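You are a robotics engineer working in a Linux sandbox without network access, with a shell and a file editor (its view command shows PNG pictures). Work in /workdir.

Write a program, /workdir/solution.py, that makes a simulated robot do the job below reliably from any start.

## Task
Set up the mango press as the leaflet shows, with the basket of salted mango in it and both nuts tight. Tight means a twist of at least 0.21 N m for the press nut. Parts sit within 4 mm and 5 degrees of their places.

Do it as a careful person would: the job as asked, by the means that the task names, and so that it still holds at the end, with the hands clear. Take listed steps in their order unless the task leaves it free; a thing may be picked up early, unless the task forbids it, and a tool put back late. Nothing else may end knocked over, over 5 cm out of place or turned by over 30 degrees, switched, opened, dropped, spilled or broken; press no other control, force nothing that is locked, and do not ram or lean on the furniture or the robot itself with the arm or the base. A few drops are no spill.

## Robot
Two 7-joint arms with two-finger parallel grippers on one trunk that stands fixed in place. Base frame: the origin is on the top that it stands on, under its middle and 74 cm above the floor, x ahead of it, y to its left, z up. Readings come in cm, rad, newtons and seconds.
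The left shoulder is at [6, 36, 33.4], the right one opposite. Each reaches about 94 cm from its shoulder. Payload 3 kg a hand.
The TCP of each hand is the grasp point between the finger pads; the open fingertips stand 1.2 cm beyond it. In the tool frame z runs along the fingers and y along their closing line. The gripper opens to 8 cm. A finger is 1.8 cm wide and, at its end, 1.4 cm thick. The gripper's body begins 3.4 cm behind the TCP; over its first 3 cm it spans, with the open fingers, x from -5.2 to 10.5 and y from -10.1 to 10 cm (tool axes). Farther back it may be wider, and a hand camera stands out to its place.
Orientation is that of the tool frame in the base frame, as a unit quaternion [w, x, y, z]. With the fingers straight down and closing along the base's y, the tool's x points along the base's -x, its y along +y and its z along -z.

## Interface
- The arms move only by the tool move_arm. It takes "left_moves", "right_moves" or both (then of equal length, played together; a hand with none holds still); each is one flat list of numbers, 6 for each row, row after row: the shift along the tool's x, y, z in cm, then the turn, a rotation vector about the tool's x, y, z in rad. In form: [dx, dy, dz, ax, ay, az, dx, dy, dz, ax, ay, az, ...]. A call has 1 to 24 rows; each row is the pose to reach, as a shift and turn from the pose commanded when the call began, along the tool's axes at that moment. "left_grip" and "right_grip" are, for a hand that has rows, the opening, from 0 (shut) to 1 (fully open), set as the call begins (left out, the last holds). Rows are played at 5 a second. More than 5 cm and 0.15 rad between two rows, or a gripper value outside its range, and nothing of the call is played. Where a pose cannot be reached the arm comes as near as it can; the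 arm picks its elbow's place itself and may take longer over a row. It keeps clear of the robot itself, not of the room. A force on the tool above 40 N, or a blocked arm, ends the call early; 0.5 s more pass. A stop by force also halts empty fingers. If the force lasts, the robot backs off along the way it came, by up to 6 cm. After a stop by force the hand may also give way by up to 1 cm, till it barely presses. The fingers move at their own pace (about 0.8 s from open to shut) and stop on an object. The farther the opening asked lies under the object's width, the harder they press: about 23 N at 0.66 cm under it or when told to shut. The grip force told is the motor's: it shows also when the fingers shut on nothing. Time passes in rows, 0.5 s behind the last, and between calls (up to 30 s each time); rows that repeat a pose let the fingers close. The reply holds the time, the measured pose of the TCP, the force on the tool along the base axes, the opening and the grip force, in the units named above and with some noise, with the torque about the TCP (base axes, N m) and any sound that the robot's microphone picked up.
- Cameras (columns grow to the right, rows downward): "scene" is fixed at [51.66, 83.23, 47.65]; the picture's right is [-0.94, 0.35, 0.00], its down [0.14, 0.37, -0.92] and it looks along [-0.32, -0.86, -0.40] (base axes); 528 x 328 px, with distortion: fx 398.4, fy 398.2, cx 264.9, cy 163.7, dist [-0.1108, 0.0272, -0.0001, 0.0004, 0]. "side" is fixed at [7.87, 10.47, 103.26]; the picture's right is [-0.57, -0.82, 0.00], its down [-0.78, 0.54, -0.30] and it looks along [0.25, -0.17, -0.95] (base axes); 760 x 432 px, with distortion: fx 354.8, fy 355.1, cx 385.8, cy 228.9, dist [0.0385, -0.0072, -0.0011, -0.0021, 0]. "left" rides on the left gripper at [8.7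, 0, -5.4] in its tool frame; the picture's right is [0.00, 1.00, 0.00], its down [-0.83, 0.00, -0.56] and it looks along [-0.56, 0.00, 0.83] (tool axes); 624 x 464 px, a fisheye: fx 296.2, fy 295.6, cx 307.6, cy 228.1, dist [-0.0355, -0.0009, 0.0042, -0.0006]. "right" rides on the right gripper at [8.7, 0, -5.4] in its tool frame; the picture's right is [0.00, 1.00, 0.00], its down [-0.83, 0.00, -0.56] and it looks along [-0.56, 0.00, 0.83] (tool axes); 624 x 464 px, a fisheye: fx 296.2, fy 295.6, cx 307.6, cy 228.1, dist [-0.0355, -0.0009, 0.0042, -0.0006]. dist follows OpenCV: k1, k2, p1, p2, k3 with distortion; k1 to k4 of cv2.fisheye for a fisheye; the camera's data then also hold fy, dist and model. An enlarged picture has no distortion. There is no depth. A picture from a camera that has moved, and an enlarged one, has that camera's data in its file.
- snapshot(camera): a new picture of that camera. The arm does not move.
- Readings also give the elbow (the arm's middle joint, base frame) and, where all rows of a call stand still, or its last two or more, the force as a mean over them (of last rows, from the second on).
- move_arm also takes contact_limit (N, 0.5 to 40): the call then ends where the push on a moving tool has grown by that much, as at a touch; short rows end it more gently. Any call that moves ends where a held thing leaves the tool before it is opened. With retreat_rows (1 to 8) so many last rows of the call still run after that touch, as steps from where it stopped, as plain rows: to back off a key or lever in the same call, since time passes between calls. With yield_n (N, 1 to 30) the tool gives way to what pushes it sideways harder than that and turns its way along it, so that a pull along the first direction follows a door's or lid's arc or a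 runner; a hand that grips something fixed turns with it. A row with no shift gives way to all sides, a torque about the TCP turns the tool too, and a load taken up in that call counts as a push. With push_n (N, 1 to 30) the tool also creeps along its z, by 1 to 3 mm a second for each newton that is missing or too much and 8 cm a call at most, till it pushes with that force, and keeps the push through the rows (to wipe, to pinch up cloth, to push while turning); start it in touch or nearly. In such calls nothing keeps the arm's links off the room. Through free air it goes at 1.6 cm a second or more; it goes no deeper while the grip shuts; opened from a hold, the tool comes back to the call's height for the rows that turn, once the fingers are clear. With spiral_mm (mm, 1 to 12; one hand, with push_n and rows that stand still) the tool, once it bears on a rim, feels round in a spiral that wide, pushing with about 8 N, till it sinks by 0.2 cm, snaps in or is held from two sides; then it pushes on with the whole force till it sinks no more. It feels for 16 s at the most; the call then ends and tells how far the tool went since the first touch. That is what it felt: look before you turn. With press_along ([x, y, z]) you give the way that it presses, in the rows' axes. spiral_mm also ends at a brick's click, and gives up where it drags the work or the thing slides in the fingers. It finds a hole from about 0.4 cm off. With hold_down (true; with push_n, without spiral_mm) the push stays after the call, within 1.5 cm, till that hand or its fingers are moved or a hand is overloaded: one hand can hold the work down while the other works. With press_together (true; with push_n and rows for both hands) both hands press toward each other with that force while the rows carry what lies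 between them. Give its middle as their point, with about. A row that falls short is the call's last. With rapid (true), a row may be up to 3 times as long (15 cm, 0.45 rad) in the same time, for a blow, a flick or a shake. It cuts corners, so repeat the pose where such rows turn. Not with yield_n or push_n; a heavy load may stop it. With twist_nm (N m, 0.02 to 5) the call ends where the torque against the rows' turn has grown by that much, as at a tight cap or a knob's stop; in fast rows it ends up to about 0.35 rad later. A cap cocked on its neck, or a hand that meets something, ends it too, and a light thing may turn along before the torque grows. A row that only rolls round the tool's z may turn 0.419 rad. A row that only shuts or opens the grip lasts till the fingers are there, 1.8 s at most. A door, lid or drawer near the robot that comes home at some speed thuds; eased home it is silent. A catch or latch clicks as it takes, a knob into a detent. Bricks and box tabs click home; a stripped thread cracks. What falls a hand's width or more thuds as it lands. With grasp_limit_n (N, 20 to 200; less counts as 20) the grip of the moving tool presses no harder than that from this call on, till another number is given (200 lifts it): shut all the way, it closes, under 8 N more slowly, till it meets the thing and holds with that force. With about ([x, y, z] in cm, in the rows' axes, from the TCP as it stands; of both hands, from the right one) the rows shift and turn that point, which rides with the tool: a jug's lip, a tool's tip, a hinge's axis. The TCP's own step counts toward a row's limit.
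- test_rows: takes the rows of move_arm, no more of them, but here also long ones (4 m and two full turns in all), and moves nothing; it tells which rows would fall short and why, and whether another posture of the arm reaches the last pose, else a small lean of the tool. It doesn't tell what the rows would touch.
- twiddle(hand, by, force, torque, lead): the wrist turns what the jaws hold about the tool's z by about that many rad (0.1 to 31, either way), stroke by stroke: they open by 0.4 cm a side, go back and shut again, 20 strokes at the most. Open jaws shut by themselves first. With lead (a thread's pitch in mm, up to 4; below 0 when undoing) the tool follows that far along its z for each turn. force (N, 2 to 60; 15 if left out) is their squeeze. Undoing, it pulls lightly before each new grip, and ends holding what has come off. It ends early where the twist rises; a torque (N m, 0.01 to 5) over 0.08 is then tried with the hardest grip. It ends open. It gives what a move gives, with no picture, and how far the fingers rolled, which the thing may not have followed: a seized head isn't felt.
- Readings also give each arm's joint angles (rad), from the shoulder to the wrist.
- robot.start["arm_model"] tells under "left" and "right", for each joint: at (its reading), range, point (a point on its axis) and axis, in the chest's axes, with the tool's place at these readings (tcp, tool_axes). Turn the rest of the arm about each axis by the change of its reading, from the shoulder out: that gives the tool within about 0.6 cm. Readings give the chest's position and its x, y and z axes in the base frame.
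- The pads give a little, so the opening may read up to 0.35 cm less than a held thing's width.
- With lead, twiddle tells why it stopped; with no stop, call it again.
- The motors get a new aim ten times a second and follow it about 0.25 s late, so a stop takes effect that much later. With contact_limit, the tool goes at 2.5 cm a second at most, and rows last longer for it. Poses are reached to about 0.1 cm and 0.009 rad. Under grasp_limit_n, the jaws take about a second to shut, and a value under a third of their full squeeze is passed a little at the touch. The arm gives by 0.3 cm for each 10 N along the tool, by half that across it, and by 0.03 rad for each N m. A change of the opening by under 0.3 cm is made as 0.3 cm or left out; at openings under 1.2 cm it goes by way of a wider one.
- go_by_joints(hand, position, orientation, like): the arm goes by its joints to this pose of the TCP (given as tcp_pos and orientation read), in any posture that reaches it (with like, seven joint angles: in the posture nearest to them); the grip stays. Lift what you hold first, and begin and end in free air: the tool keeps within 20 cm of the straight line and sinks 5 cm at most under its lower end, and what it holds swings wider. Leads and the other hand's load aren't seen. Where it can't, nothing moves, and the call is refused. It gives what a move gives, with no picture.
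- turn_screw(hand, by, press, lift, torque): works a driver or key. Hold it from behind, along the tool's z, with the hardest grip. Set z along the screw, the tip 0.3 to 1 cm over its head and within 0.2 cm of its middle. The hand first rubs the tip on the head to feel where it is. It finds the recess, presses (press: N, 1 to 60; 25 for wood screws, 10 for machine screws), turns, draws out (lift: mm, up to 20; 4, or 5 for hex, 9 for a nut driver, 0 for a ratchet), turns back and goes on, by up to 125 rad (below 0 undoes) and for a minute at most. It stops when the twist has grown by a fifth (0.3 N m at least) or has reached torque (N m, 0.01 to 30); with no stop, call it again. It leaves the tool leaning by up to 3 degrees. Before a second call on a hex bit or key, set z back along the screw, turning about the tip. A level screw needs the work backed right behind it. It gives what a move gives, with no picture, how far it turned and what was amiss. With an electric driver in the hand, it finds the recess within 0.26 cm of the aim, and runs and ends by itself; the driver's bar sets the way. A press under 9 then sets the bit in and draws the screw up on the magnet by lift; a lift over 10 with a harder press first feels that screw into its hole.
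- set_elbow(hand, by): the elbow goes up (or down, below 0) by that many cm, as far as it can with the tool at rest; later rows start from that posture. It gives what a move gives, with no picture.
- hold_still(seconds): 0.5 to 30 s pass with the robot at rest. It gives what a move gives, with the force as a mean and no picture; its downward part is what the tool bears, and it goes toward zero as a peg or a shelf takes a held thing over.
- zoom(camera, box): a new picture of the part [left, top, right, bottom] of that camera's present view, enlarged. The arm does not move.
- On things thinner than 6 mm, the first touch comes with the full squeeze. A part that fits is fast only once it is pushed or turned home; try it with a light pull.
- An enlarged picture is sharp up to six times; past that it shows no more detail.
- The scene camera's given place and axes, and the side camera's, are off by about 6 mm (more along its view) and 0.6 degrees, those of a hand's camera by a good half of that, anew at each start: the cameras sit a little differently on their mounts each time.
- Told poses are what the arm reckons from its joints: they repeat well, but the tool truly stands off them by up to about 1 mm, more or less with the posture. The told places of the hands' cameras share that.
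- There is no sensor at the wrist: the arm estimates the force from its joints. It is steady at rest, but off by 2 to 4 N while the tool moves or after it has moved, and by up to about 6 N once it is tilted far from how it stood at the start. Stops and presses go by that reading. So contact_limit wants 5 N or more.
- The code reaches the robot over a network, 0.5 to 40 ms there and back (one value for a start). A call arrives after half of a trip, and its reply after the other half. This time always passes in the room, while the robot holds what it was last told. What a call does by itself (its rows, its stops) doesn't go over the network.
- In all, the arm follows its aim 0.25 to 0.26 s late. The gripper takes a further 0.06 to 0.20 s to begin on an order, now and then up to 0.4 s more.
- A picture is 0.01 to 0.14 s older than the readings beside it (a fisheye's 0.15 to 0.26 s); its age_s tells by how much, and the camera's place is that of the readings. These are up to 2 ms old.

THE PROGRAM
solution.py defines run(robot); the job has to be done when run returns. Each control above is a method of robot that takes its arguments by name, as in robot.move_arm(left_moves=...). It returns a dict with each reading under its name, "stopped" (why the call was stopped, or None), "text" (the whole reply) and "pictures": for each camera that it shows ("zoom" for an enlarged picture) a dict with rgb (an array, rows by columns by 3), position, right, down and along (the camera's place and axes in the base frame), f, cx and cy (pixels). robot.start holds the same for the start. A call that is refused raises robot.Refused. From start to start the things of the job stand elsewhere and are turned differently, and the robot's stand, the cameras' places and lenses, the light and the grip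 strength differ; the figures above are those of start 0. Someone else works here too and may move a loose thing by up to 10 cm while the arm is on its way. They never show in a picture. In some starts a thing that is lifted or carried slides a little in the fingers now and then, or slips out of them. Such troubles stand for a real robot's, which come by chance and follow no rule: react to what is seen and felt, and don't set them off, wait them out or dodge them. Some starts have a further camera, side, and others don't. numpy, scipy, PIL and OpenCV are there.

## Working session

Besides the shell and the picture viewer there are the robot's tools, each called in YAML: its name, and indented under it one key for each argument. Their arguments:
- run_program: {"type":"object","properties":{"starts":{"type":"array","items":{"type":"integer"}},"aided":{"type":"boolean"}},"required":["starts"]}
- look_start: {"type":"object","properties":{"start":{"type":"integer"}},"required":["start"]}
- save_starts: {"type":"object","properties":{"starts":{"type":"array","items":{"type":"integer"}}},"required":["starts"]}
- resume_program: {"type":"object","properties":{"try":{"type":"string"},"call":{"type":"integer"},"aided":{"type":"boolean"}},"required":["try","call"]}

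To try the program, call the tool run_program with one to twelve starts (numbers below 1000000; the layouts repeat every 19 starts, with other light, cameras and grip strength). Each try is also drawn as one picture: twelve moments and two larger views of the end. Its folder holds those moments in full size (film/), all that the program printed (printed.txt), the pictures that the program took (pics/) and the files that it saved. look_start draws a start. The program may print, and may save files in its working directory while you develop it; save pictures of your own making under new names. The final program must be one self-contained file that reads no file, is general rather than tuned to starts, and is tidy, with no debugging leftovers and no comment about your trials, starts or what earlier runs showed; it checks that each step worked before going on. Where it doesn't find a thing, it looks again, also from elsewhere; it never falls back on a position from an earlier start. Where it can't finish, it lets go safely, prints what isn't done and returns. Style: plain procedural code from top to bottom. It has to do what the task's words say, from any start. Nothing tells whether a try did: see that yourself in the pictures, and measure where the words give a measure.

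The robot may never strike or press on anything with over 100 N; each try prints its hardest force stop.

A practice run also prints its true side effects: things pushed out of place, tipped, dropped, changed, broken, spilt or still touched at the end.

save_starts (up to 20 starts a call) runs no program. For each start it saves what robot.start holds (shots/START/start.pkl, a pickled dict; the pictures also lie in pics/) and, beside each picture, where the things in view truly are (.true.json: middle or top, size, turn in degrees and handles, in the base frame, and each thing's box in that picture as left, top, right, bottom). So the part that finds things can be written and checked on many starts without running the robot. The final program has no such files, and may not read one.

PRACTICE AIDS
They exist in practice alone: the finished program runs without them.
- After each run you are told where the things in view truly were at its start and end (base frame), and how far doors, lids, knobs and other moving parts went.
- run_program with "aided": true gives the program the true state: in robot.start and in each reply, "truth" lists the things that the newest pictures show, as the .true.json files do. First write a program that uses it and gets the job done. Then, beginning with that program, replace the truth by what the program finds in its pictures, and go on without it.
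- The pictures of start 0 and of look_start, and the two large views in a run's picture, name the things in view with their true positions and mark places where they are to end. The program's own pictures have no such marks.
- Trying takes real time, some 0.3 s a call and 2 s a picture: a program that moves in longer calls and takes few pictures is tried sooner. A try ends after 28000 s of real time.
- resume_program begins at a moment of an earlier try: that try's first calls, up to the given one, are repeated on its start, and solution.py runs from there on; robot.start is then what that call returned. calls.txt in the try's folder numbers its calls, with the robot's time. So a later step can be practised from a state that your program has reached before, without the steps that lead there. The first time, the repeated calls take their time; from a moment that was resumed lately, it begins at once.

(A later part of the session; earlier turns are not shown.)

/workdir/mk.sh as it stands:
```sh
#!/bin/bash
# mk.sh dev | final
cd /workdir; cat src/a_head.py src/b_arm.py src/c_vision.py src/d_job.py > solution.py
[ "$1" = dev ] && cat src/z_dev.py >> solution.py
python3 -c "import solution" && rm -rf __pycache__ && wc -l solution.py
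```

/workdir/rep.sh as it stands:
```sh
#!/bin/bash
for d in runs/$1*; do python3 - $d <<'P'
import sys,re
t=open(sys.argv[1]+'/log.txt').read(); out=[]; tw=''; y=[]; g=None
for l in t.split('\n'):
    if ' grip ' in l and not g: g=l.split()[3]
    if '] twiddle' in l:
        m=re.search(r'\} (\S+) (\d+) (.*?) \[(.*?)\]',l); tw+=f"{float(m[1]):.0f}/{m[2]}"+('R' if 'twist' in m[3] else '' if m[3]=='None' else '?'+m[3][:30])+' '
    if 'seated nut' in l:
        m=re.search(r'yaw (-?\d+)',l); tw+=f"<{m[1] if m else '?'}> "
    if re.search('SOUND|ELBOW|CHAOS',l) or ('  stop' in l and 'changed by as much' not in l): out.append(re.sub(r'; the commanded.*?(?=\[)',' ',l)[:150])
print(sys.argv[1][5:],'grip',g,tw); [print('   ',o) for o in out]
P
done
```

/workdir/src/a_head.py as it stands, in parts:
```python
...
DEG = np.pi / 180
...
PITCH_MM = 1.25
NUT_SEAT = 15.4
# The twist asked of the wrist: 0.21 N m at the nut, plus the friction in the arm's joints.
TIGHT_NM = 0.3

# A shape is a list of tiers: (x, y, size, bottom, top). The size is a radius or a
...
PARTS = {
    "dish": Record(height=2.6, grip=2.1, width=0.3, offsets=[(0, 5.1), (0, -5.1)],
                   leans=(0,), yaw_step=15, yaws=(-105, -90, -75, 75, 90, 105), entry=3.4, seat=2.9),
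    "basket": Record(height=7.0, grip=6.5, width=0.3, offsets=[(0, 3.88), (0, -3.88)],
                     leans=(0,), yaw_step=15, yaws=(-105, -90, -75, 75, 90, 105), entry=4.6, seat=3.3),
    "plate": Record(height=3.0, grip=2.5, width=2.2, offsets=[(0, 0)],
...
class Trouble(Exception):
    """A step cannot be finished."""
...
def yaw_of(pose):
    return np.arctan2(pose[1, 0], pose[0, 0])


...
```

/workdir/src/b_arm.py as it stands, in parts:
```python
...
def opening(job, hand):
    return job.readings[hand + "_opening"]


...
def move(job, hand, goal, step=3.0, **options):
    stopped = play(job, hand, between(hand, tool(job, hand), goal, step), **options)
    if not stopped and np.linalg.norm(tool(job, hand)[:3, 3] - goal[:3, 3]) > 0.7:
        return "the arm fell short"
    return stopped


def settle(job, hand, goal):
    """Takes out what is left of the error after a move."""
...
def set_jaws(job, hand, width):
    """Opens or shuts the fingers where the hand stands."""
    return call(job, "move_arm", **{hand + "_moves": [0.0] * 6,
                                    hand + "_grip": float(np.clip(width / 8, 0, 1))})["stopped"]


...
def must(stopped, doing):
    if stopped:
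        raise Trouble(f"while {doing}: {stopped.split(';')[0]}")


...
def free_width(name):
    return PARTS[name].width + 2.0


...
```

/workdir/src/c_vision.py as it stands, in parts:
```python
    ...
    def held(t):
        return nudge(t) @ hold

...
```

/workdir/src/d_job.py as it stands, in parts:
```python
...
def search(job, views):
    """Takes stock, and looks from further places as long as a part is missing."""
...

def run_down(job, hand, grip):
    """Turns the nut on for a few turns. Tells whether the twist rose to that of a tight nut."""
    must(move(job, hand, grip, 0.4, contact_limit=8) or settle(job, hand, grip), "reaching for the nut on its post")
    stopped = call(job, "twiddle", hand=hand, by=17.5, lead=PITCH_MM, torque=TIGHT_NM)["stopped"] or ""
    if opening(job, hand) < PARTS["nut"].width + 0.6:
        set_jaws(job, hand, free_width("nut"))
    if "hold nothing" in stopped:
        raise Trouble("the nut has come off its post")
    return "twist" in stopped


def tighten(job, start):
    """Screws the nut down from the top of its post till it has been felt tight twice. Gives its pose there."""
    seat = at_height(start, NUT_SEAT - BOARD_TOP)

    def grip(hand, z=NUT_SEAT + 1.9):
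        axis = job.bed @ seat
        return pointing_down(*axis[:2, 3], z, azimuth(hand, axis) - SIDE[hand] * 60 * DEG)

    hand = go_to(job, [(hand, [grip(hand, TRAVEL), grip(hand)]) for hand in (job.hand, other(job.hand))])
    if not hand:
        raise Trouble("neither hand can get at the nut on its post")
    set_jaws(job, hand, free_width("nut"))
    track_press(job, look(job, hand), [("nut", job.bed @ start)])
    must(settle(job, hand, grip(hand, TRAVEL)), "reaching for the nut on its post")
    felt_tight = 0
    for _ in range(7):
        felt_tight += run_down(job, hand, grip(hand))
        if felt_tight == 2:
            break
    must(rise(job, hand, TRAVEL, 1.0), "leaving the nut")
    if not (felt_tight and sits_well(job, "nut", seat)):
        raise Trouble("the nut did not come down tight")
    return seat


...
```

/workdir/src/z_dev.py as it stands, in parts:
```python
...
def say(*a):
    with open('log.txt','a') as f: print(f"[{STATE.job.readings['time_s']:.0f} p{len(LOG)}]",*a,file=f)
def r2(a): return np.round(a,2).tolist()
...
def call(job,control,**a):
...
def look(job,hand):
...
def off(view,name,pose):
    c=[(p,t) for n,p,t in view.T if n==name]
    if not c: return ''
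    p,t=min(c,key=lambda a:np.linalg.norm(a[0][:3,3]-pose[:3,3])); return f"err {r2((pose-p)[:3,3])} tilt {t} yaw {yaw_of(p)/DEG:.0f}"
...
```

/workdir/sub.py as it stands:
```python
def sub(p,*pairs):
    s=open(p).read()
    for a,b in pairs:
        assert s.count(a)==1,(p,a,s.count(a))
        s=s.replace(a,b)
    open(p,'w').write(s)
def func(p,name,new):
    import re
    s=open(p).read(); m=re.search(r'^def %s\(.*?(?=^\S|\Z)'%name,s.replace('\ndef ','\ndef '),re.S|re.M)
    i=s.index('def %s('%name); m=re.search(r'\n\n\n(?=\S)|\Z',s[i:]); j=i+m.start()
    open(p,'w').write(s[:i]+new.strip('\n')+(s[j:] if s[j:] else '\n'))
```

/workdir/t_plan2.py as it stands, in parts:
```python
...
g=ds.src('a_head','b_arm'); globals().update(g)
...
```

run_program:
  starts: [53,51,42,44,45,46,48,49]
  aided: true

```text
start 53: the program ran to its end; ended at 910 s after 391 calls; force stops 0; side effects: none; picture: runs/027_start53/film.png
truly, at the start (base frame, cm): brine dish middle [33.2, 17.8, 2.1], turned -90.0 degrees; mango basket middle [33.8, -21.2, 4.3], turned -90.0 degrees; pressing plate middle [21.0, 16.8, 2.3], turned -90.0 degrees; pressure block middle [20.0, 24.3, 3.5], turned -76.0 degrees; press bar middle [18.8, -23.9, 1.6], turned -90.0 degrees; press nut middle [18.0, 1.6, 1.5], turned 104.0 degrees; press nut middle [24.5, -32.1, 1.5], turned 87.0 degrees; mango press leaflet middle [55.2, 6.1, 13.3], turned -89.0 degrees
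truly, at the end (base frame, cm): brine dish middle [27.9, -1.6, 4.2], turned -124.0 degrees; mango basket middle [27.9, -1.7, 6.8], turned -60.0 degrees; pressing plate middle [27.9, -1.7, 10.0], turned -65.0 degrees; pressure block middle [27.9, -1.6, 12.0], turned -80.0 degrees; press bar middle [27.9, -1.7, 14.6], turned -91.0 degrees; press nut middle [27.8, -9.5, 16.1], turned 24.0 degrees; press nut middle [28.0, 6.1, 16.1], turned 72.0 degrees; mango press leaflet middle [55.2, 6.1, 13.3], turned -89.0 degrees
Trying the block again: the block has been moved.
The mango press is set up, and both nuts are tight.

start 51: the program ran to its end; ended at 1086 s after 387 calls; force stops 0; side effects: none; picture: runs/027_start51/film.png
truly, at the start (base frame, cm): brine dish middle [33.2, 22.8, 2.1], turned -90.0 degrees; mango basket middle [33.8, -16.2, 4.3], turned -90.0 degrees; pressing plate middle [21.0, 21.8, 2.3], turned -90.0 degrees; pressure block middle [32.0, 32.7, 3.5], turned -116.0 degrees; press bar middle [18.8, -18.9, 1.6], turned -90.0 degrees; press nut middle [33.3, -26.8, 1.5], turned 42.0 degrees; press nut middle [17.1, -2.5, 1.5], turned -106.0 degrees; mango press leaflet middle [53.8, -7.9, 13.3], turned -89.0 degrees; press bed middle [28.0, 3.3, 8.6], turned -90.0 degrees; press work board middle [28.0, 3.3, 0.4], turned -90.0 degrees
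truly, at the end (base frame, cm): brine dish middle [27.9, 3.4, 4.2], turned -121.0 degrees; mango basket middle [27.9, 3.3, 6.8], turned -60.0 degrees; pressing plate middle [28.0, 3.3, 10.0], turned -65.0 degrees; pressure block middle [28.0, 3.3, 12.0], turned -122.0 degrees; press bar middle [27.9, 3.3, 14.6], turned -90.0 degrees; press nut middle [27.8, -4.5, 16.1], turned -51.0 degrees; press nut middle [28.0, 11.1, 16.1], turned -53.0 degrees; mango press leaflet middle [53.8, -7.9, 13.3], turned -89.0 degrees
The mango press is set up, and both nuts are tight.

start 42: the program ran to its end; ended at 1397 s after 419 calls; force stops 0; side effects: none; picture: runs/027_start42/film.png
truly, at the start (base frame, cm): brine dish middle [38.2, 22.8, 2.1], turned -90.0 degrees; mango basket middle [40.3, -16.1, 4.3], turned -113.0 degrees; pressing plate middle [24.0, 22.7, 2.3], turned 83.0 degrees; pressure block middle [21.3, 32.7, 3.5], turned -58.0 degrees; press bar middle [23.8, -18.9, 1.6], turned -90.0 degrees; press nut middle [29.5, -23.6, 1.5], turned -26.0 degrees; press nut middle [39.0, -26.3, 1.5], turned 78.0 degrees; mango press leaflet middle [58.7, 0.0, 13.3], turned -87.0 degrees; press bed middle [33.0, 3.3, 8.6], turned -90.0 degrees; press work board middle [33.0, 3.3, 0.4], turned -90.0 degrees
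truly, at the end (base frame, cm): brine dish middle [32.9, 3.1, 4.2], turned -124.0 degrees; mango basket middle [33.0, 3.2, 6.8], turned -119.0 degrees; pressing plate middle [33.0, 3.1, 10.0], turned 76.0 degrees; pressure block middle [33.0, 3.1, 12.0], turned -64.0 degrees; press bar middle [32.9, 3.1, 14.6], turned -92.0 degrees; press nut middle [32.6, -4.7, 16.1], turned -40.0 degrees; press nut middle [33.1, 10.9, 16.1], turned 135.0 degrees; mango press leaflet middle [58.7, 0.0, 13.3], turned -87.0 degrees
Trying the nut again: the nut did not come down tight.
The mango press is set up, and both nuts are tight.

start 44: the program ran to its end; ended at 896 s after 390 calls; force stops 1, the hardest at 40 N; side effects: none; picture: runs/027_start44/film.png
truly, at the start (base frame, cm): brine dish middle [38.2, 22.8, 2.1], turned -90.0 degrees; mango basket middle [38.8, -16.2, 4.3], turned -90.0 degrees; pressing plate middle [24.7, 23.6, 2.3], turned 31.0 degrees; pressure block middle [39.0, 32.4, 3.5], turned 145.0 degrees; press bar middle [23.8, -18.9, 1.6], turned -90.0 degrees; press nut middle [31.7, -20.8, 1.5], turned 176.0 degrees; press nut middle [39.6, -23.9, 1.5], turned -145.0 degrees; mango press leaflet middle [59.0, 4.2, 13.3], turned -83.0 degrees
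truly, at the end (base frame, cm): brine dish middle [33.0, 3.3, 4.2], turned -121.0 degrees; mango basket middle [32.9, 3.3, 6.8], turned -90.0 degrees; pressing plate middle [32.9, 3.3, 10.0], turned 40.0 degrees; pressure block middle [32.9, 3.2, 12.0], turned 157.0 degrees; press bar middle [32.9, 3.3, 14.6], turned -91.0 degrees; press nut middle [32.9, -4.5, 16.1], turned 157.0 degrees; press nut middle [33.0, 11.1, 16.1], turned -80.0 degrees; mango press leaflet middle [59.0, 4.2, 13.3], turned -83.0 degrees
Trying the block again: the block has been moved.
The mango press is set up, and both nuts are tight.

start 45: the program ran to its end; ended at 1138 s after 499 calls; force stops 0; side effects: none; picture: runs/027_start45/film.png
truly, at the start (base frame, cm): brine dish middle [38.2, 22.8, 2.1], turned -90.0 degrees; mango basket middle [38.8, -16.2, 4.3], turned -90.0 degrees; pressing plate middle [21.6, 22.0, 2.3], turned 5.0 degrees; pressure block middle [26.0, 31.6, 3.5], turned -90.0 degrees; press bar middle [23.8, -18.9, 1.6], turned -90.0 degrees; press nut middle [30.9, -20.9, 1.5], turned -31.0 degrees; press nut middle [39.6, -27.1, 1.5], turned 117.0 degrees; mango press leaflet middle [57.4, 3.0, 13.3], turned -92.0 degrees; press bed middle [33.0, 3.3, 8.6], turned -90.0 degrees; press work board middle [33.0, 3.3, 0.4], turned -90.0 degrees
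truly, at the end (base frame, cm): brine dish middle [33.0, 3.3, 4.2], turned -147.0 degrees; mango basket middle [33.1, 3.3, 6.8], turned -90.0 degrees; pressing plate middle [33.0, 3.3, 10.0], turned 30.0 degrees; pressure block middle [33.1, 3.3, 12.0], turned -80.0 degrees; press bar middle [33.0, 3.3, 14.6], turned -91.0 degrees; press nut middle [33.1, 11.1, 16.1], turned -42.0 degrees; press nut middle [32.9, -4.5, 16.1], turned 176.0 degrees; mango press leaflet middle [57.4, 3.0, 13.3], turned -92.0 degrees
Trying the dish again: while lifting the dish: stopped in row 5 (right hand): the held thing left the tool.
Trying the dish again: the dish is no longer where it was.
Trying the dish again: while bringing the dish to the press: stopped in row 4 (right hand): the held thing left the tool.
Trying the dish again: the dish has been moved.
Trying the bar again: while lifting the bar: stopped in row 7 (left hand): the held thing left the tool.
The mango press is set up, and both nuts are tight.

start 46: the program ran to its end; ended at 945 s after 374 calls; force stops 0; side effects: none; picture: runs/027_start46/film.png
truly, at the start (base frame, cm): brine dish middle [38.2, 22.8, 2.1], turned -90.0 degrees; mango basket middle [37.4, -15.3, 4.3], turned -90.0 degrees; pressing plate middle [21.7, 21.8, 2.3], turned 29.0 degrees; pressure block middle [37.6, 32.8, 3.5], turned -131.0 degrees; press bar middle [23.8, -18.9, 1.6], turned -90.0 degrees; press nut middle [30.0, -13.2, 1.5], turned -90.0 degrees; press nut middle [28.5, -24.0, 1.5], turned -171.0 degrees; mango press leaflet middle [57.7, 9.5, 13.3], turned -93.0 degrees; press bed middle [33.0, 3.3, 8.6], turned -90.0 degrees; press work board middle [33.0, 3.3, 0.4], turned -90.0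 degrees
truly, at the end (base frame, cm): brine dish middle [32.9, 3.3, 4.2], turned -122.0 degrees; mango basket middle [33.0, 3.3, 6.8], turned -91.0 degrees; pressing plate middle [33.0, 3.2, 10.0], turned 39.0 degrees; pressure block middle [32.9, 3.2, 12.0], turned -150.0 degrees; press bar middle [32.9, 3.1, 14.6], turned -90.0 degrees; press nut middle [32.9, -4.6, 16.1], turned -117.0 degrees; press nut middle [33.0, 11.0, 16.1], turned -176.0 degrees; mango press leaflet middle [57.7, 9.5, 13.3], turned -93.0 degrees
The mango press is set up, and both nuts are tight.

start 48: the program ran to its end; ended at 869 s after 391 calls; force stops 0; side effects: none; picture: runs/027_start48/film.png
truly, at the start (base frame, cm): brine dish middle [38.2, 22.8, 2.1], turned -90.0 degrees; mango basket middle [38.8, -16.2, 4.3], turned -90.0 degrees; pressing plate middle [26.7, 23.2, 2.3], turned -23.0 degrees; pressure block middle [31.5, 33.4, 3.5], turned 51.0 degrees; press bar middle [23.8, -18.9, 1.6], turned -90.0 degrees; press nut middle [39.4, -23.5, 1.5], turned -87.0 degrees; press nut middle [34.3, -27.3, 1.5], turned 17.0 degrees; mango press leaflet middle [60.9, -3.4, 13.3], turned -92.0 degrees; press bed middle [33.0, 3.3, 8.6], turned -90.0 degrees; press work board middle [33.0, 3.3, 0.4], turned -90.0 degrees
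truly, at the end (base frame, cm): brine dish middle [32.8, 3.4, 4.2], turned -120.0 degrees; mango basket middle [32.9, 3.3, 6.8], turned -89.0 degrees; pressing plate middle [32.9, 3.2, 10.0], turned -13.0 degrees; pressure block middle [32.9, 3.2, 12.0], turned 62.0 degrees; press bar middle [32.8, 3.3, 14.6], turned -89.0 degrees; press nut middle [32.8, 11.1, 16.1], turned -26.0 degrees; press nut middle [32.9, -4.5, 16.1], turned 4.0 degrees; mango press leaflet middle [60.9, -3.4, 13.3], turned -92.0 degrees
Trying the bar again: the bar has been moved.
The mango press is set up, and both nuts are tight.

start 49: the program ran to its end; ended at 1151 s after 436 calls; force stops 0; side effects: none; picture: runs/027_start49/film.png
truly, at the start (base frame, cm): brine dish middle [38.2, 22.8, 2.1], turned -90.0 degrees; mango basket middle [38.8, -16.2, 4.3], turned -90.0 degrees; pressing plate middle [21.6, 28.7, 2.3], turned -34.0 degrees; pressure block middle [35.7, 32.5, 3.5], turned 153.0 degrees; press bar middle [23.8, -18.9, 1.6], turned -90.0 degrees; press nut middle [37.7, -23.8, 1.5], turned -67.0 degrees; press nut middle [30.5, -25.7, 1.5], turned -90.0 degrees; mango press leaflet middle [58.7, 5.7, 13.3], turned -96.0 degrees; press bed middle [33.0, 3.3, 8.6], turned -90.0 degrees; press work board middle [33.0, 3.3, 0.4], turned -90.0 degrees
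truly, at the end (base frame, cm): brine dish middle [33.0, 3.3, 4.2], turned -89.0 degrees; mango basket middle [33.0, 3.2, 6.8], turned -89.0 degrees; pressing plate middle [33.0, 3.2, 10.0], turned -39.0 degrees; pressure block middle [33.1, 3.1, 12.0], turned 146.0 degrees; press bar middle [33.0, 3.2, 14.6], turned -91.0 degrees; press nut middle [33.0, 11.0, 16.1], turned -27.0 degrees; press nut middle [32.9, -4.6, 16.1], turned -102.0 degrees; mango press leaflet middle [58.7, 5.7, 13.3], turned -96.0 degrees
Trying the dish again: the dish has been moved.
Trying the block again: while lifting the block: stopped in row 12 (right hand): the held thing left the tool.
The mango press is set up, and both nuts are tight.
```

```bash
cd /workdir; ./rep.sh 027
```

```text
027_start42 grip 26.1 <148> 18/7 18/7 4/4R 18/7 7/5R <136> <-24> 18/7 18/7 12/8 15/8 12/8 14/9 15/6 <-39> 15/8 7/5R 7/5R <-40> 
027_start44 grip 36.3 <-67> 18/7 18/7 4/5R 1/2R <-79> <172> 18/7 18/7 4/7R 2/6R <157> 
    [114 p12]   stop move_arm stopped in row 7 (right hand): the force on the tool passed its limit at 40 N (the readings are from after the [28.07, 3.39,
027_start45 grip 32.6 <-32> 18/7 18/7 6/6R 4/7R <-41> <-167> 18/7 18/7 3/4R 13/7 2/4R <176> 
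    [97 p10]   stop move_arm stopped in row 5 (right hand): the held thing left the tool [33.67, 20.23, 8.96] [0.1, 1.2, 0.1]
    [173 p16]   stop move_arm stopped in row 4 (right hand): the held thing left the tool [30.89, 18.13, 20.93] [-0.4, 2.5, 1.1]
    [173 p16] SOUND heard: thud
    [431 p49]   stop move_arm stopped in row 7 (left hand): the held thing left the tool [23.77, -15.94, 11.88] [-0.7, 1.5, -2.6]
027_start46 grip 26.8 <-165> 18/7 18/7 7/5R 4/4R <-176> <-105> 18/7 18/7 4/4R 15/6 15/7R <-117> 
027_start48 grip 23.5 <-15> 18/7 18/7 4/6R 1/2R <-26> <16> 18/7 18/7 3/5R 5/5R <4> 
027_start49 grip 44.2 <-15> 18/7 18/7 9/5R 9/6R <-27> <-90> 18/7 18/7 16/8 6/5R 11/6 10/7R <-102> 
    [256 p30]   stop move_arm stopped in row 12 (right hand): the held thing left the tool [35.68, 32.58, 20.92] [-0.9, 0.4, -0.7]
    [256 p30] SOUND heard: thud
027_start51 grip 37.8 <-37> 18/7 18/7 11/9R 9/7R <-53> <-24> 18/7 18/7 11/8 3/6R 8/6R <-51> 
027_start53 grip 29.7 <84> 18/7 18/7 7/5R 6/7R <72> <38> 18/7 18/7 5/4R 4/4R <24> 
```

```bash
cd /workdir && grep -n -B6 -A6 "passed its limit" runs/027_start44/log.txt | cut -c1-260; echo; grep -E "twiddle|seated nut|held nut" runs/027_start51/log.txt | sed -e "s/{'hand': //; s/'by.*0.3}//" | cut -c1-230; echo;  grep -E "twiddle|seated nut|held nut" runs/027_start42/log.txt | sed -e "s/{'hand': //; s/'by.*0.3}//" | cut -c1-230
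```

```text
8-[87 p10]   locate dish [38.18, 22.8, 0.83] 0.64 err [-0.02, -0.0, 0.03] tilt 0 yaw -90
9-[93 p10]   grip 36.3 0.26
10-[100 p11]   held dish [0.09, -4.98, 2.13] [-0.04, -0.11, 0.0] foot 18.85 0.75 open 0.26 err [0.03, 0.0, -0.05] tilt 0 yaw -120
11-[100 p11]   press [33.04, 3.31, 0.84] -0.1 0.62 err [0.04, 0.01, 0.04] tilt 0 yaw 0
12-[109 p12]   held dish [0.12, -4.95, 2.1] [-0.09, -0.01, 0.0] foot 4.22 0.77 open 0.26 err [-0.03, -0.02, 0.02] tilt 0 yaw -121
13-[109 p12]   press [32.99, 3.28, 0.95] 0.0 0.76 err [-0.01, -0.02, 0.15] tilt 0 yaw 0
14:[114 p12]   stop move_arm stopped in row 7 (right hand): the force on the tool passed its limit at 40 N (the readings are from after the [28.07, 3.39, 4.98] [1.1, 0.8, -0.7]
15-[115 p13]   held dish [0.11, -4.96, 2.1] [0.03, -0.06, -0.0] foot 2.89 0.71 open 0.26 err [0.04, -0.01, -0.01] tilt 0 yaw -120
16-[119 p14]   press [33.03, 3.29, 0.88] 0.0 0.68 err [0.03, -0.01, 0.08] tilt 0 yaw 0
17-[119 p14]   seated dish [-0.02, -0.02, -0.12] 0.6 0.77 err [0.06, -0.03, -0.04] tilt 0 yaw -120
18-[119 p14] PLAN basket right [35.06, -15.18, 7.3] 75 -> 75 lean 0 cost 4.3 room 4.0
19-[123 p15]   locate basket [38.8, -16.17, 0.81] 0.6 err [-0.0, 0.03, 0.01] tilt 0 yaw -90
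20-[134 p16]   locate basket [38.79, -16.19, 0.85] 0.54 err [-0.01, 0.01, 0.05] tilt 0 yaw -90

[388 p42]   held nut [0.02, 0.03, 1.31] [-0.02, 0.13, 0.0] foot 19.64 0.71 open 2.92 err [-0.04, 0.15, 0.04] tilt 0 yaw -36
[392 p43]   held nut [0.08, -0.0, 1.29] [0.02, -0.0, -0.0] foot 17.39 0.68 open 2.92 err [-0.03, 0.08, 0.09] tilt 0 yaw -36
[398 p44]   held nut [0.11, 0.02, 1.29] [0.01, -0.1, 0.0] foot 16.23 0.68 open 2.92 err [-0.04, 0.03, 0.13] tilt 0 yaw -37
[401 p45]   seated nut [-0.07, -0.03, 0.15] 0.7 0.76 err [-0.05, -0.06, 0.2] tilt 0 yaw -37
[477 p46] twiddle 'right',  17.506 7 None [27.94, 11.18, 16.85] [-0.6, 0.0, 1.4] [-0.01, -0.01, 0.05]
[547 p46] twiddle 'right',  17.506 7 None [28.0, 11.2, 16.91] [0.5, 0.4, 0.1] [-0.09, 0.08, -0.05]
[624 p46] twiddle 'right',  11.31 9 the twist at the wrist rose to the torque asked for [27.96, 11.27, 17.01] [0.2, 0.5, 1.5] [0.13, 0.22, 0.04]
[687 p46] twiddle 'right',  8.639 7 the twist at the wrist rose to the torque asked for [27.96, 11.28, 17.08] [1.0, -0.2, 0.6] [0.14, 0.16, -0.04]
[690 p47]   seated nut [0.0, -0.02, -0.07] 0.8 0.73 err [-0.09, 0.1, 0.05] tilt 0 yaw -53
[730 p50]   held nut [-0.03, -0.01, 1.25] [0.01, 0.16, -0.0] foot 19.82 0.77 open 2.94 err [0.03, -0.05, 0.02] tilt 0 yaw -27
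[733 p51]   held nut [-0.03, -0.04, 1.28] [0.0, 0.01, 0.0] foot 17.28 0.67 open 2.94 err [0.02, 0.01, 0.08] tilt 0 yaw -28
[739 p52]   held nut [-0.06, -0.01, 1.23] [-0.02, 0.07, -0.0] foot 16.28 0.68 open 2.92 err [-0.04, 0.04, 0.08] tilt 0 yaw -24
[743 p53]   seated nut [0.05, -0.02, 0.13] 0.4 0.73 err [0.07, 0.1, 0.12] tilt 0 yaw -24
[823 p54] twiddle 'left',  17.506 7 None [27.92, -4.33, 16.82] [-1.8, -0.6, -0.5] [-0.04, -0.16, -0.06]
[895 p54] twiddle 'left',  17.506 7 None [27.93, -4.42, 16.87] [0.2, -0.5, -0.5] [-0.08, 0.09, -0.02]
[966 p54] twiddle 'left',  11.1 8 None [27.93, -4.42, 17.17] [-1.7, -1.0, -1.2] [0.04, -0.11, 0.09]
[1015 p54] twiddle 'left',  3.316 6 the twist at the wrist rose to the torque asked for [27.93, -4.44, 17.24] [0.3, -1.5, 0.4] [0.03, 0.13, -0.1]
[1074 p54] twiddle 'left',  7.976 6 the twist at the wrist rose to the torque asked for [27.87, -4.47, 17.37] [0.3, -0.7, -0.2] [0.0, 0.0, 0.01]
[1076 p55]   seated nut [0.01, -0.03, -0.03] 0.1 0.74 err [-0.01, 0.06, 0.04] tilt 0 yaw -51

[350 p41]   held nut [-0.04, -0.06, 1.44] [-0.01, -0.1, -0.0] foot 19.56 0.67 open 2.95 err [0.12, 0.1, -0.04] tilt 0 yaw 148
[353 p42]   held nut [-0.03, -0.09, 1.44] [-0.01, -0.22, 0.0] foot 17.31 0.62 open 2.95 err [0.05, 0.11, 0.01] tilt 0 yaw 148
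[359 p43]   held nut [0.02, -0.06, 1.43] [-0.01, -0.11, 0.0] foot 16.16 0.62 open 2.95 err [0.11, 0.02, 0.06] tilt 0 yaw 148
[362 p44]   seated nut [-0.07, 0.02, 0.13] 1.0 0.71 err [0.1, -0.01, 0.09] tilt 0 yaw 148
[437 p45] twiddle 'right',  17.506 7 None [33.02, 11.11, 16.83] [-0.7, 0.8, -0.5] [0.0, 0.06, -0.02]
[504 p45] twiddle 'right',  17.506 7 None [32.99, 11.12, 16.92] [-1.3, 1.0, -1.1] [0.1, -0.2, -0.03]
[536 p45] twiddle 'right',  3.508 4 the twist at the wrist rose to the torque asked for [33.0, 11.07, 17.26] [-0.4, -1.2, -0.9] [0.15, -0.11, 0.06]
[608 p45] twiddle 'right',  17.506 7 None [33.1, 11.25, 17.3] [0.4, -0.1, 0.2] [0.04, -0.09, 0.15]
[657 p45] twiddle 'right',  7.278 5 the twist at the wrist rose to the torque asked for [33.03, 11.25, 17.43] [0.4, -1.6, -0.1] [0.23, -0.11, 0.11]
[659 p46]   seated nut [-0.01, 0.02, 0.02] 1.1 0.65 err [0.14, -0.02, -0.03] tilt 0 yaw 136
[695 p49]   held nut [-0.02, 0.1, 1.41] [-0.01, 0.22, 0.0] foot 19.42 0.73 open 2.93 err [0.02, -0.2, 0.02] tilt 0 yaw -25
[698 p50]   held nut [-0.01, 0.1, 1.38] [0.02, 0.13, -0.0] foot 17.22 0.64 open 2.93 err [0.08, -0.12, 0.12] tilt 0 yaw -25
[704 p51]   held nut [0.02, 0.12, 1.39] [0.01, -0.13, -0.0] foot 16.19 0.65 open 2.93 err [0.07, -0.14, 0.09] tilt 0 yaw -24
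[707 p52]   seated nut [0.04, 0.0, 0.19] 0.7 0.7 err [0.09, -0.05, 0.12] tilt 0 yaw -24
[782 p53] twiddle 'left',  17.506 7 None [32.97, -4.33, 16.83] [0.7, 0.2, 1.6] [-0.18, -0.07, -0.14]
[850 p53] twiddle 'left',  17.506 7 None [33.01, -4.35, 16.86] [1.3, -0.7, 1.4] [-0.04, 0.13, -0.09]
[921 p53] twiddle 'left',  11.694 8 None [32.94, -4.38, 17.05] [0.2, -1.4, 0.6] [-0.05, -0.09, -0.11]
[995 p53] twiddle 'left',  14.835 8 None [32.96, -4.5, 17.11] [0.0, -0.6, 0.4] [0.0, 0.03, -0.15]
[1065 p53] twiddle 'left',  11.694 8 None [32.79, -4.28, 17.17] [0.1, -1.1, 0.4] [0.01, -0.02, -0.14]
[1150 p53] twiddle 'left',  13.614 9 None [32.85, -4.49, 17.2] [0.0, -0.7, 0.9] [-0.03, -0.1, -0.06]
[1212 p53] twiddle 'left',  14.835 6 None [32.91, -4.5, 17.11] [0.1, 0.1, 1.1] [-0.16, 0.04, -0.11]
[1214 p54]   seated nut [-0.07, 0.05, -0.61] 0.7 0.71 err [0.09, -0.16, 0.06] tilt 0 yaw -39
[1293 p55] twiddle 'left',  14.835 8 None [32.69, -4.57, 17.32] [0.6, 0.5, 0.8] [-0.08, 0.04, -0.11]
[1342 p55] twiddle 'left',  6.754 5 the twist at the wrist rose to the torque asked for [32.77, -4.64, 17.25] [0.6, -0.9, 1.0] [-0.01, -0.03, -0.08]
[1386 p55] twiddle 'left',  6.754 5 the twist at the wrist rose to the torque asked for [32.69, -4.69, 17.31] [0.2, -1.3, 0.7] [-0.07, -0.04, -0.09]
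[1389 p56]   seated nut [0.04, -0.04, 0.1] 1.0 0.65 err [0.18, -0.04, 0.1] tilt 0 yaw -40
```

```bash
cd /workdir && python3 - <<'P'
from sub import sub,func
sub('src/a_head.py',
 ('''# The twist asked of the wrist: 0.21 N m at the nut, plus the friction in the arm's joints.
TIGHT_NM = 0.3
''','''# Twists as the wrist reads them: one that shows 0.21 N m at the nut, and a firmer one for a margin.
TIGHT_NM, FIRM_NM = 0.28, 0.4
'''))
func('src/d_job.py','run_down','''
def turn_nut(job, hand, grip, by, torque):
    """Turns the nut on by that angle at most. Tells whether the twist rose to that torque."""
    must(move(job, hand, grip, 0.4, contact_limit=8) or settle(job, hand, grip), "reaching for the nut on its post")
    stopped = call(job, "twiddle", hand=hand, by=by, lead=PITCH_MM, torque=torque)["stopped"] or ""
    if opening(job, hand) < PARTS["nut"].width + 0.6:
        set_jaws(job, hand, free_width("nut"))
    if "hold nothing" in stopped:
        raise Trouble("the nut has come off its post")
    return "twist" in stopped
''')
sub('src/d_job.py',
 ('''    felt_tight = 0
    for _ in range(7):
        felt_tight += run_down(job, hand, grip(hand))
        if felt_tight == 2:
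            break
''','''    felt_tight = any(turn_nut(job, hand, grip(hand), 17.5, TIGHT_NM) for _ in range(6))
    if felt_tight:
        turn_nut(job, hand, grip(hand), 6.0, FIRM_NM)
'''),
 ('till it has been felt tight twice','till it is felt tight'))
open('src/z_dev.py','a').write('''
_turn_nut=turn_nut
def turn_nut(job,hand,grip,by,torque):
    r=_turn_nut(job,hand,grip,by,torque)
    if job.readings.get('truth') is not None or STATE.truth is not None:
        v=look(job,hand); say('  after', 'seated nut',off(v,'nut',grip),'bed',[(r2(p[:2,3]),round(yaw_of(p)/DEG)) for n,p,t in v.T if n=='bed'])
    return r
''')
P
./mk.sh dev; grep -l "" runs/026*/log.txt | while read f; do echo $f $(grep -m1 " grip " $f | cut -d' ' -f6); done; for s in 45 42; do grep -n twiddle runs/027_start$s/calls.txt | head -4; done
```

```text
1156 solution.py
runs/026_start33/log.txt 36.0
runs/026_start34/log.txt 39.9
runs/026_start36/log.txt 44.8
runs/026_start37/log.txt 20.8
runs/026_start38/log.txt 34.2
runs/026_start39/log.txt 22.1
runs/026_start40/log.txt 26.0
runs/026_start41/log.txt 19.8
400:400 605.5 s twiddle
405:405 677.6 s twiddle
410:410 726.0 s twiddle
415:415 785.0 s twiddle
283:283 436.6 s twiddle
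288:288 503.9 s twiddle
293:293 536.4 s twiddle
298:298 608.5 s twiddle
```

```bash
cd /workdir && python3 - <<'P'
import glob,re
for f in sorted(glob.glob('runs/02[0167]*/log.txt')):
    plan=None; tg=None
    for l in open(f):
        t=float(re.match(r'\[(\d+)',l)[1]) if l.startswith('[') else 0
        if 'PLAN' in l: m=re.search(r'PLAN (\w+) (\w+) (\[.*?\])',l); plan=(m[1],eval(m[3]))
        if ' grip ' in l: tg=t
        if 'left the tool' in l and '  stop' in l:
            p=eval(re.search(r'\) ?:? ?the held.*?(\[.*?\])',l)[1]); g=plan[1]
            print(f[5:16],plan[0],'up',round(p[2]-g[2],1),'side',round(((p[0]-g[0])**2+(p[1]-g[1])**2)**.5,1),'t',t-tg)
P
```

```text
Traceback (most recent call last):
  File "<stdin>", line 10, in <module>
TypeError: unsupported operand type(s) for -: 'float' and 'NoneType'
```

```bash
cd /workdir && python3 - <<'P'
import glob,re
for f in sorted(glob.glob('runs/02[0167]*/log.txt')):
    plan=None
    for l in open(f):
        if 'PLAN' in l: m=re.search(r'PLAN (\w+) (\w+) (\[.*?\])',l); plan=(m[1],eval(m[3]))
        if 'left the tool' in l and '  stop' in l:
            m=re.search(r'the held.*?(\[.*?\])',l)
            if not m: print(f[5:16],l[:120].strip()); continue
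            p=eval(m[1]); g=plan[1]
            print(f[5:16],plan[0],'up',round(p[2]-g[2],1),'side',round(((p[0]-g[0])**2+(p[1]-g[1])**2)**.5,1))
P
```

```text
020_start20 bar up 18.8 side 0.2
020_start4/ block up 17.6 side 17.5
020_start4/ nut up 6.0 side 0.2
021_start31 block up 7.6 side 0.0
021_start31 block up 6.1 side 0.2
021_start31 nut up 6.3 side 0.2
021_start33 basket up 13.2 side 0.1
021_start33 basket up 6.4 side 0.2
021_start34 block up 5.8 side 0.1
021_start34 bar up 7.8 side 0.1
021_start34 bar up 5.3 side 0.2
021_start34 bar up 5.2 side 0.0
026_start33 nut up 7.2 side 0.3
026_start34 block up 17.7 side 6.5
026_start38 nut up 18.9 side 24.6
026_start39 basket up 17.6 side 0.0
026_start39 bar up 12.4 side 0.1
026_start41 basket up 6.2 side 0.1
026_start41 bar up 18.3 side 0.1
026_start41 bar up 18.6 side 0.2
027_start45 dish up 6.1 side 0.1
027_start45 dish up 18.0 side 9.4
027_start45 bar up 9.7 side 0.1
027_start49 block up 16.5 side 0.1
```

```bash
cd /workdir && for r in 020_start4 026_start34 026_start38 027_start45; do echo == $r; grep -m1 calib runs/$r/log.txt; grep -A7 "left the tool \[" runs/$r/log.txt | grep -E "stop|locate|stock|PLAN" | cut -c1-250 | sed 's/stopped in row.*left the tool//' | head -12; done
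```

```text
== 020_start4
[30 p5] calib [0.04, 0.0, 0.03] [33.12, 3.31] [33.1, 3.31] 0.68
== 026_start34
[32 p5] calib [0.1, 0.09, -0.54] [28.01, -1.64] [27.99, -1.66] 0.71
== 026_start38
[31 p5] calib [0.09, 0.29, 0.48] [33.04, 3.29] [33.0, 3.27] 0.71
== 027_start45
[32 p5] calib [-0.29, -0.28, 0.34] [32.94, 3.28] [32.93, 3.26] 0.67
```

```bash
cd /workdir && for r in 020_start4 026_start34 026_start38 027_start45; do echo == $r; grep -A6 "  stop.*left the tool" runs/$r/log.txt | grep -E "stop|locate|PLAN" | sed 's/stopped in row.*left the tool//' | cut -c1-150 | head -9; done
```

```text
== 020_start4
[218 p28]   stop move_arm ; the commanded pose is now the measured one [28.57, 16.86, 22.14] [0.5, 1.4, -0.2]
[218 p28] LET GO while bringing the block to the press: 
[233 p28] PLAN block right [21.35, 32.66, 4.41] 135 -> 130 lean 0 cost 4.5 room 9.4
[236 p29]   locate block [21.59, 32.74, 0.8] 0.08 err [-6.01, 13.24, -0.0] tilt 0 yaw -53
[236 p29] PLAN block right [27.93, 20.0, 4.4] 75 -> 130 lean 0 cost 3.4 room 2.9
[376 p45]   stop move_arm ; the commanded pose is now the measured one [38.88, -17.56, 8.13] [1.5, -1.1, -0.9]
[376 p45] LET GO while lifting the nut: 
[379 p45] PLAN nut right [38.98, -17.55, 2.16] 30 -> 90 lean 0 cost 4.1 room 1.7
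[383 p46]   locate nut [38.92, -17.63, 0.8] 0.71 err [0.12, -0.03, -0.0] tilt 0 yaw 75
== 026_start34
[252 p28]   stop move_arm ; the commanded pose is now the measured one [21.98, 18.1, 22.1] [0.0, 2.0, 0.9]
[252 p28] LET GO while bringing the block to the press: 
== 026_start38
[834 p63]   stop move_arm ; the commanded pose is now the measured one [33.02, -4.46, 21.09] [0.7, 0.1, 1.5]
== 027_start45
[97 p10]   stop move_arm ; the commanded pose is now the measured one [33.67, 20.23, 8.96] [0.1, 1.2, 0.1]
[97 p10] LET GO while lifting the dish: 
[102 p10] PLAN dish right [33.66, 20.25, 2.88] 120 -> 90 lean 0 cost 4.4 room 1.5
[104 p11]   locate dish [38.09, 22.48, 0.79] 0.47 err [-0.11, -0.12, -0.01] tilt 0 yaw -93
[114 p12]   locate dish [38.18, 22.29, 0.8] 0.11 err [1.68, -8.71, -0.0] tilt 0 yaw -102
[173 p16]   stop move_arm ; the commanded pose is now the measured one [30.89, 18.13, 20.93] [-0.4, 2.5, 1.1]
[173 p16] LET GO while bringing the dish to the press: 
[431 p49]   stop move_arm ; the commanded pose is now the measured one [23.77, -15.94, 11.88] [-0.7, 1.5, -2.6]
[431 p49] LET GO while lifting the bar: 
```

```bash
cd /workdir && grep -B5 -A14 "  stop.*left the tool" runs/026_start38/log.txt | sed 's/stopped in row.*left the tool//' | cut -c1-170; cat runs/026_start38/printed.txt
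```

```text
[703 p63]   press [33.06, 3.3, 0.79] 0.0 0.59 err [0.06, -0.1, -0.01] tilt 0 yaw 0
[774 p63] twiddle {'hand': 'right', 'by': 17.5, 'lead': 1.25, 'torque': 0.3} 17.506 7 None [33.0, -4.44, 16.72] [0.2, 0.3, 0.7] [-0.07, -0.01, -0.04]
[830 p63] twiddle {'hand': 'right', 'by': 17.5, 'lead': 1.25, 'torque': 0.3} 13.614 6 the force on the tool passed its limit at 40 N (the readings are from after the stop
[833 p63]   stop move_arm stopped in row 12 (right hand): the force on the tool changed by as much as was asked; the commanded pose now  [32.99, -4.49, 16.69] [0.9, 0.9, 
[833 p63] LET GO while reaching for the nut on its post: stopped in row 12 (right hand): the force on the tool changed by as much as was asked
[834 p63]   stop move_arm ; the commanded pose is now the measured one [33.02, -4.46, 21.09] [0.7, 0.1, 1.5]
[835 p64]   press [33.02, 3.13, 0.83] -0.3 0.52 err [0.12, -0.07, 0.03] tilt 0 yaw 0
[835 p64]   seated nut [-0.03, -0.0, -0.47] 0.8 0.63 err [0.08, -0.1, 0.16] tilt 0 yaw 28
[838 p65]   press [33.03, 3.14, 0.8] -0.3 0.58 err [0.13, -0.06, -0.0] tilt 0 yaw 0
[883 p65] twiddle {'hand': 'right', 'by': 17.5, 'lead': 1.25, 'torque': 0.3} 7.33 5 the twist at the wrist rose to the torque asked for [32.89, -4.65, 16.86] [0.1, 0.8, -
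[947 p65] twiddle {'hand': 'right', 'by': 17.5, 'lead': 1.25, 'torque': 0.3} 7.645 8 the twist at the wrist rose to the torque asked for [32.87, -4.71, 16.99] [1.9, 1.2, 
[950 p66]   press [32.98, 3.09, 0.81] -0.4 0.59 err [0.08, -0.01, 0.01] tilt 0 yaw 0
[950 p66]   seated nut [0.02, 0.03, 0.0] 0.5 0.63 err [-0.01, 0.01, 0.01] tilt 0 yaw -47
Trying the dish again: the dish does not lie in the fingers as it should.
Trying the nut again: while reaching for the nut on its post: stopped in row 12 (right hand): the force on the tool changed by as much as was asked.
The mango press is set up, and both nuts are tight.
```

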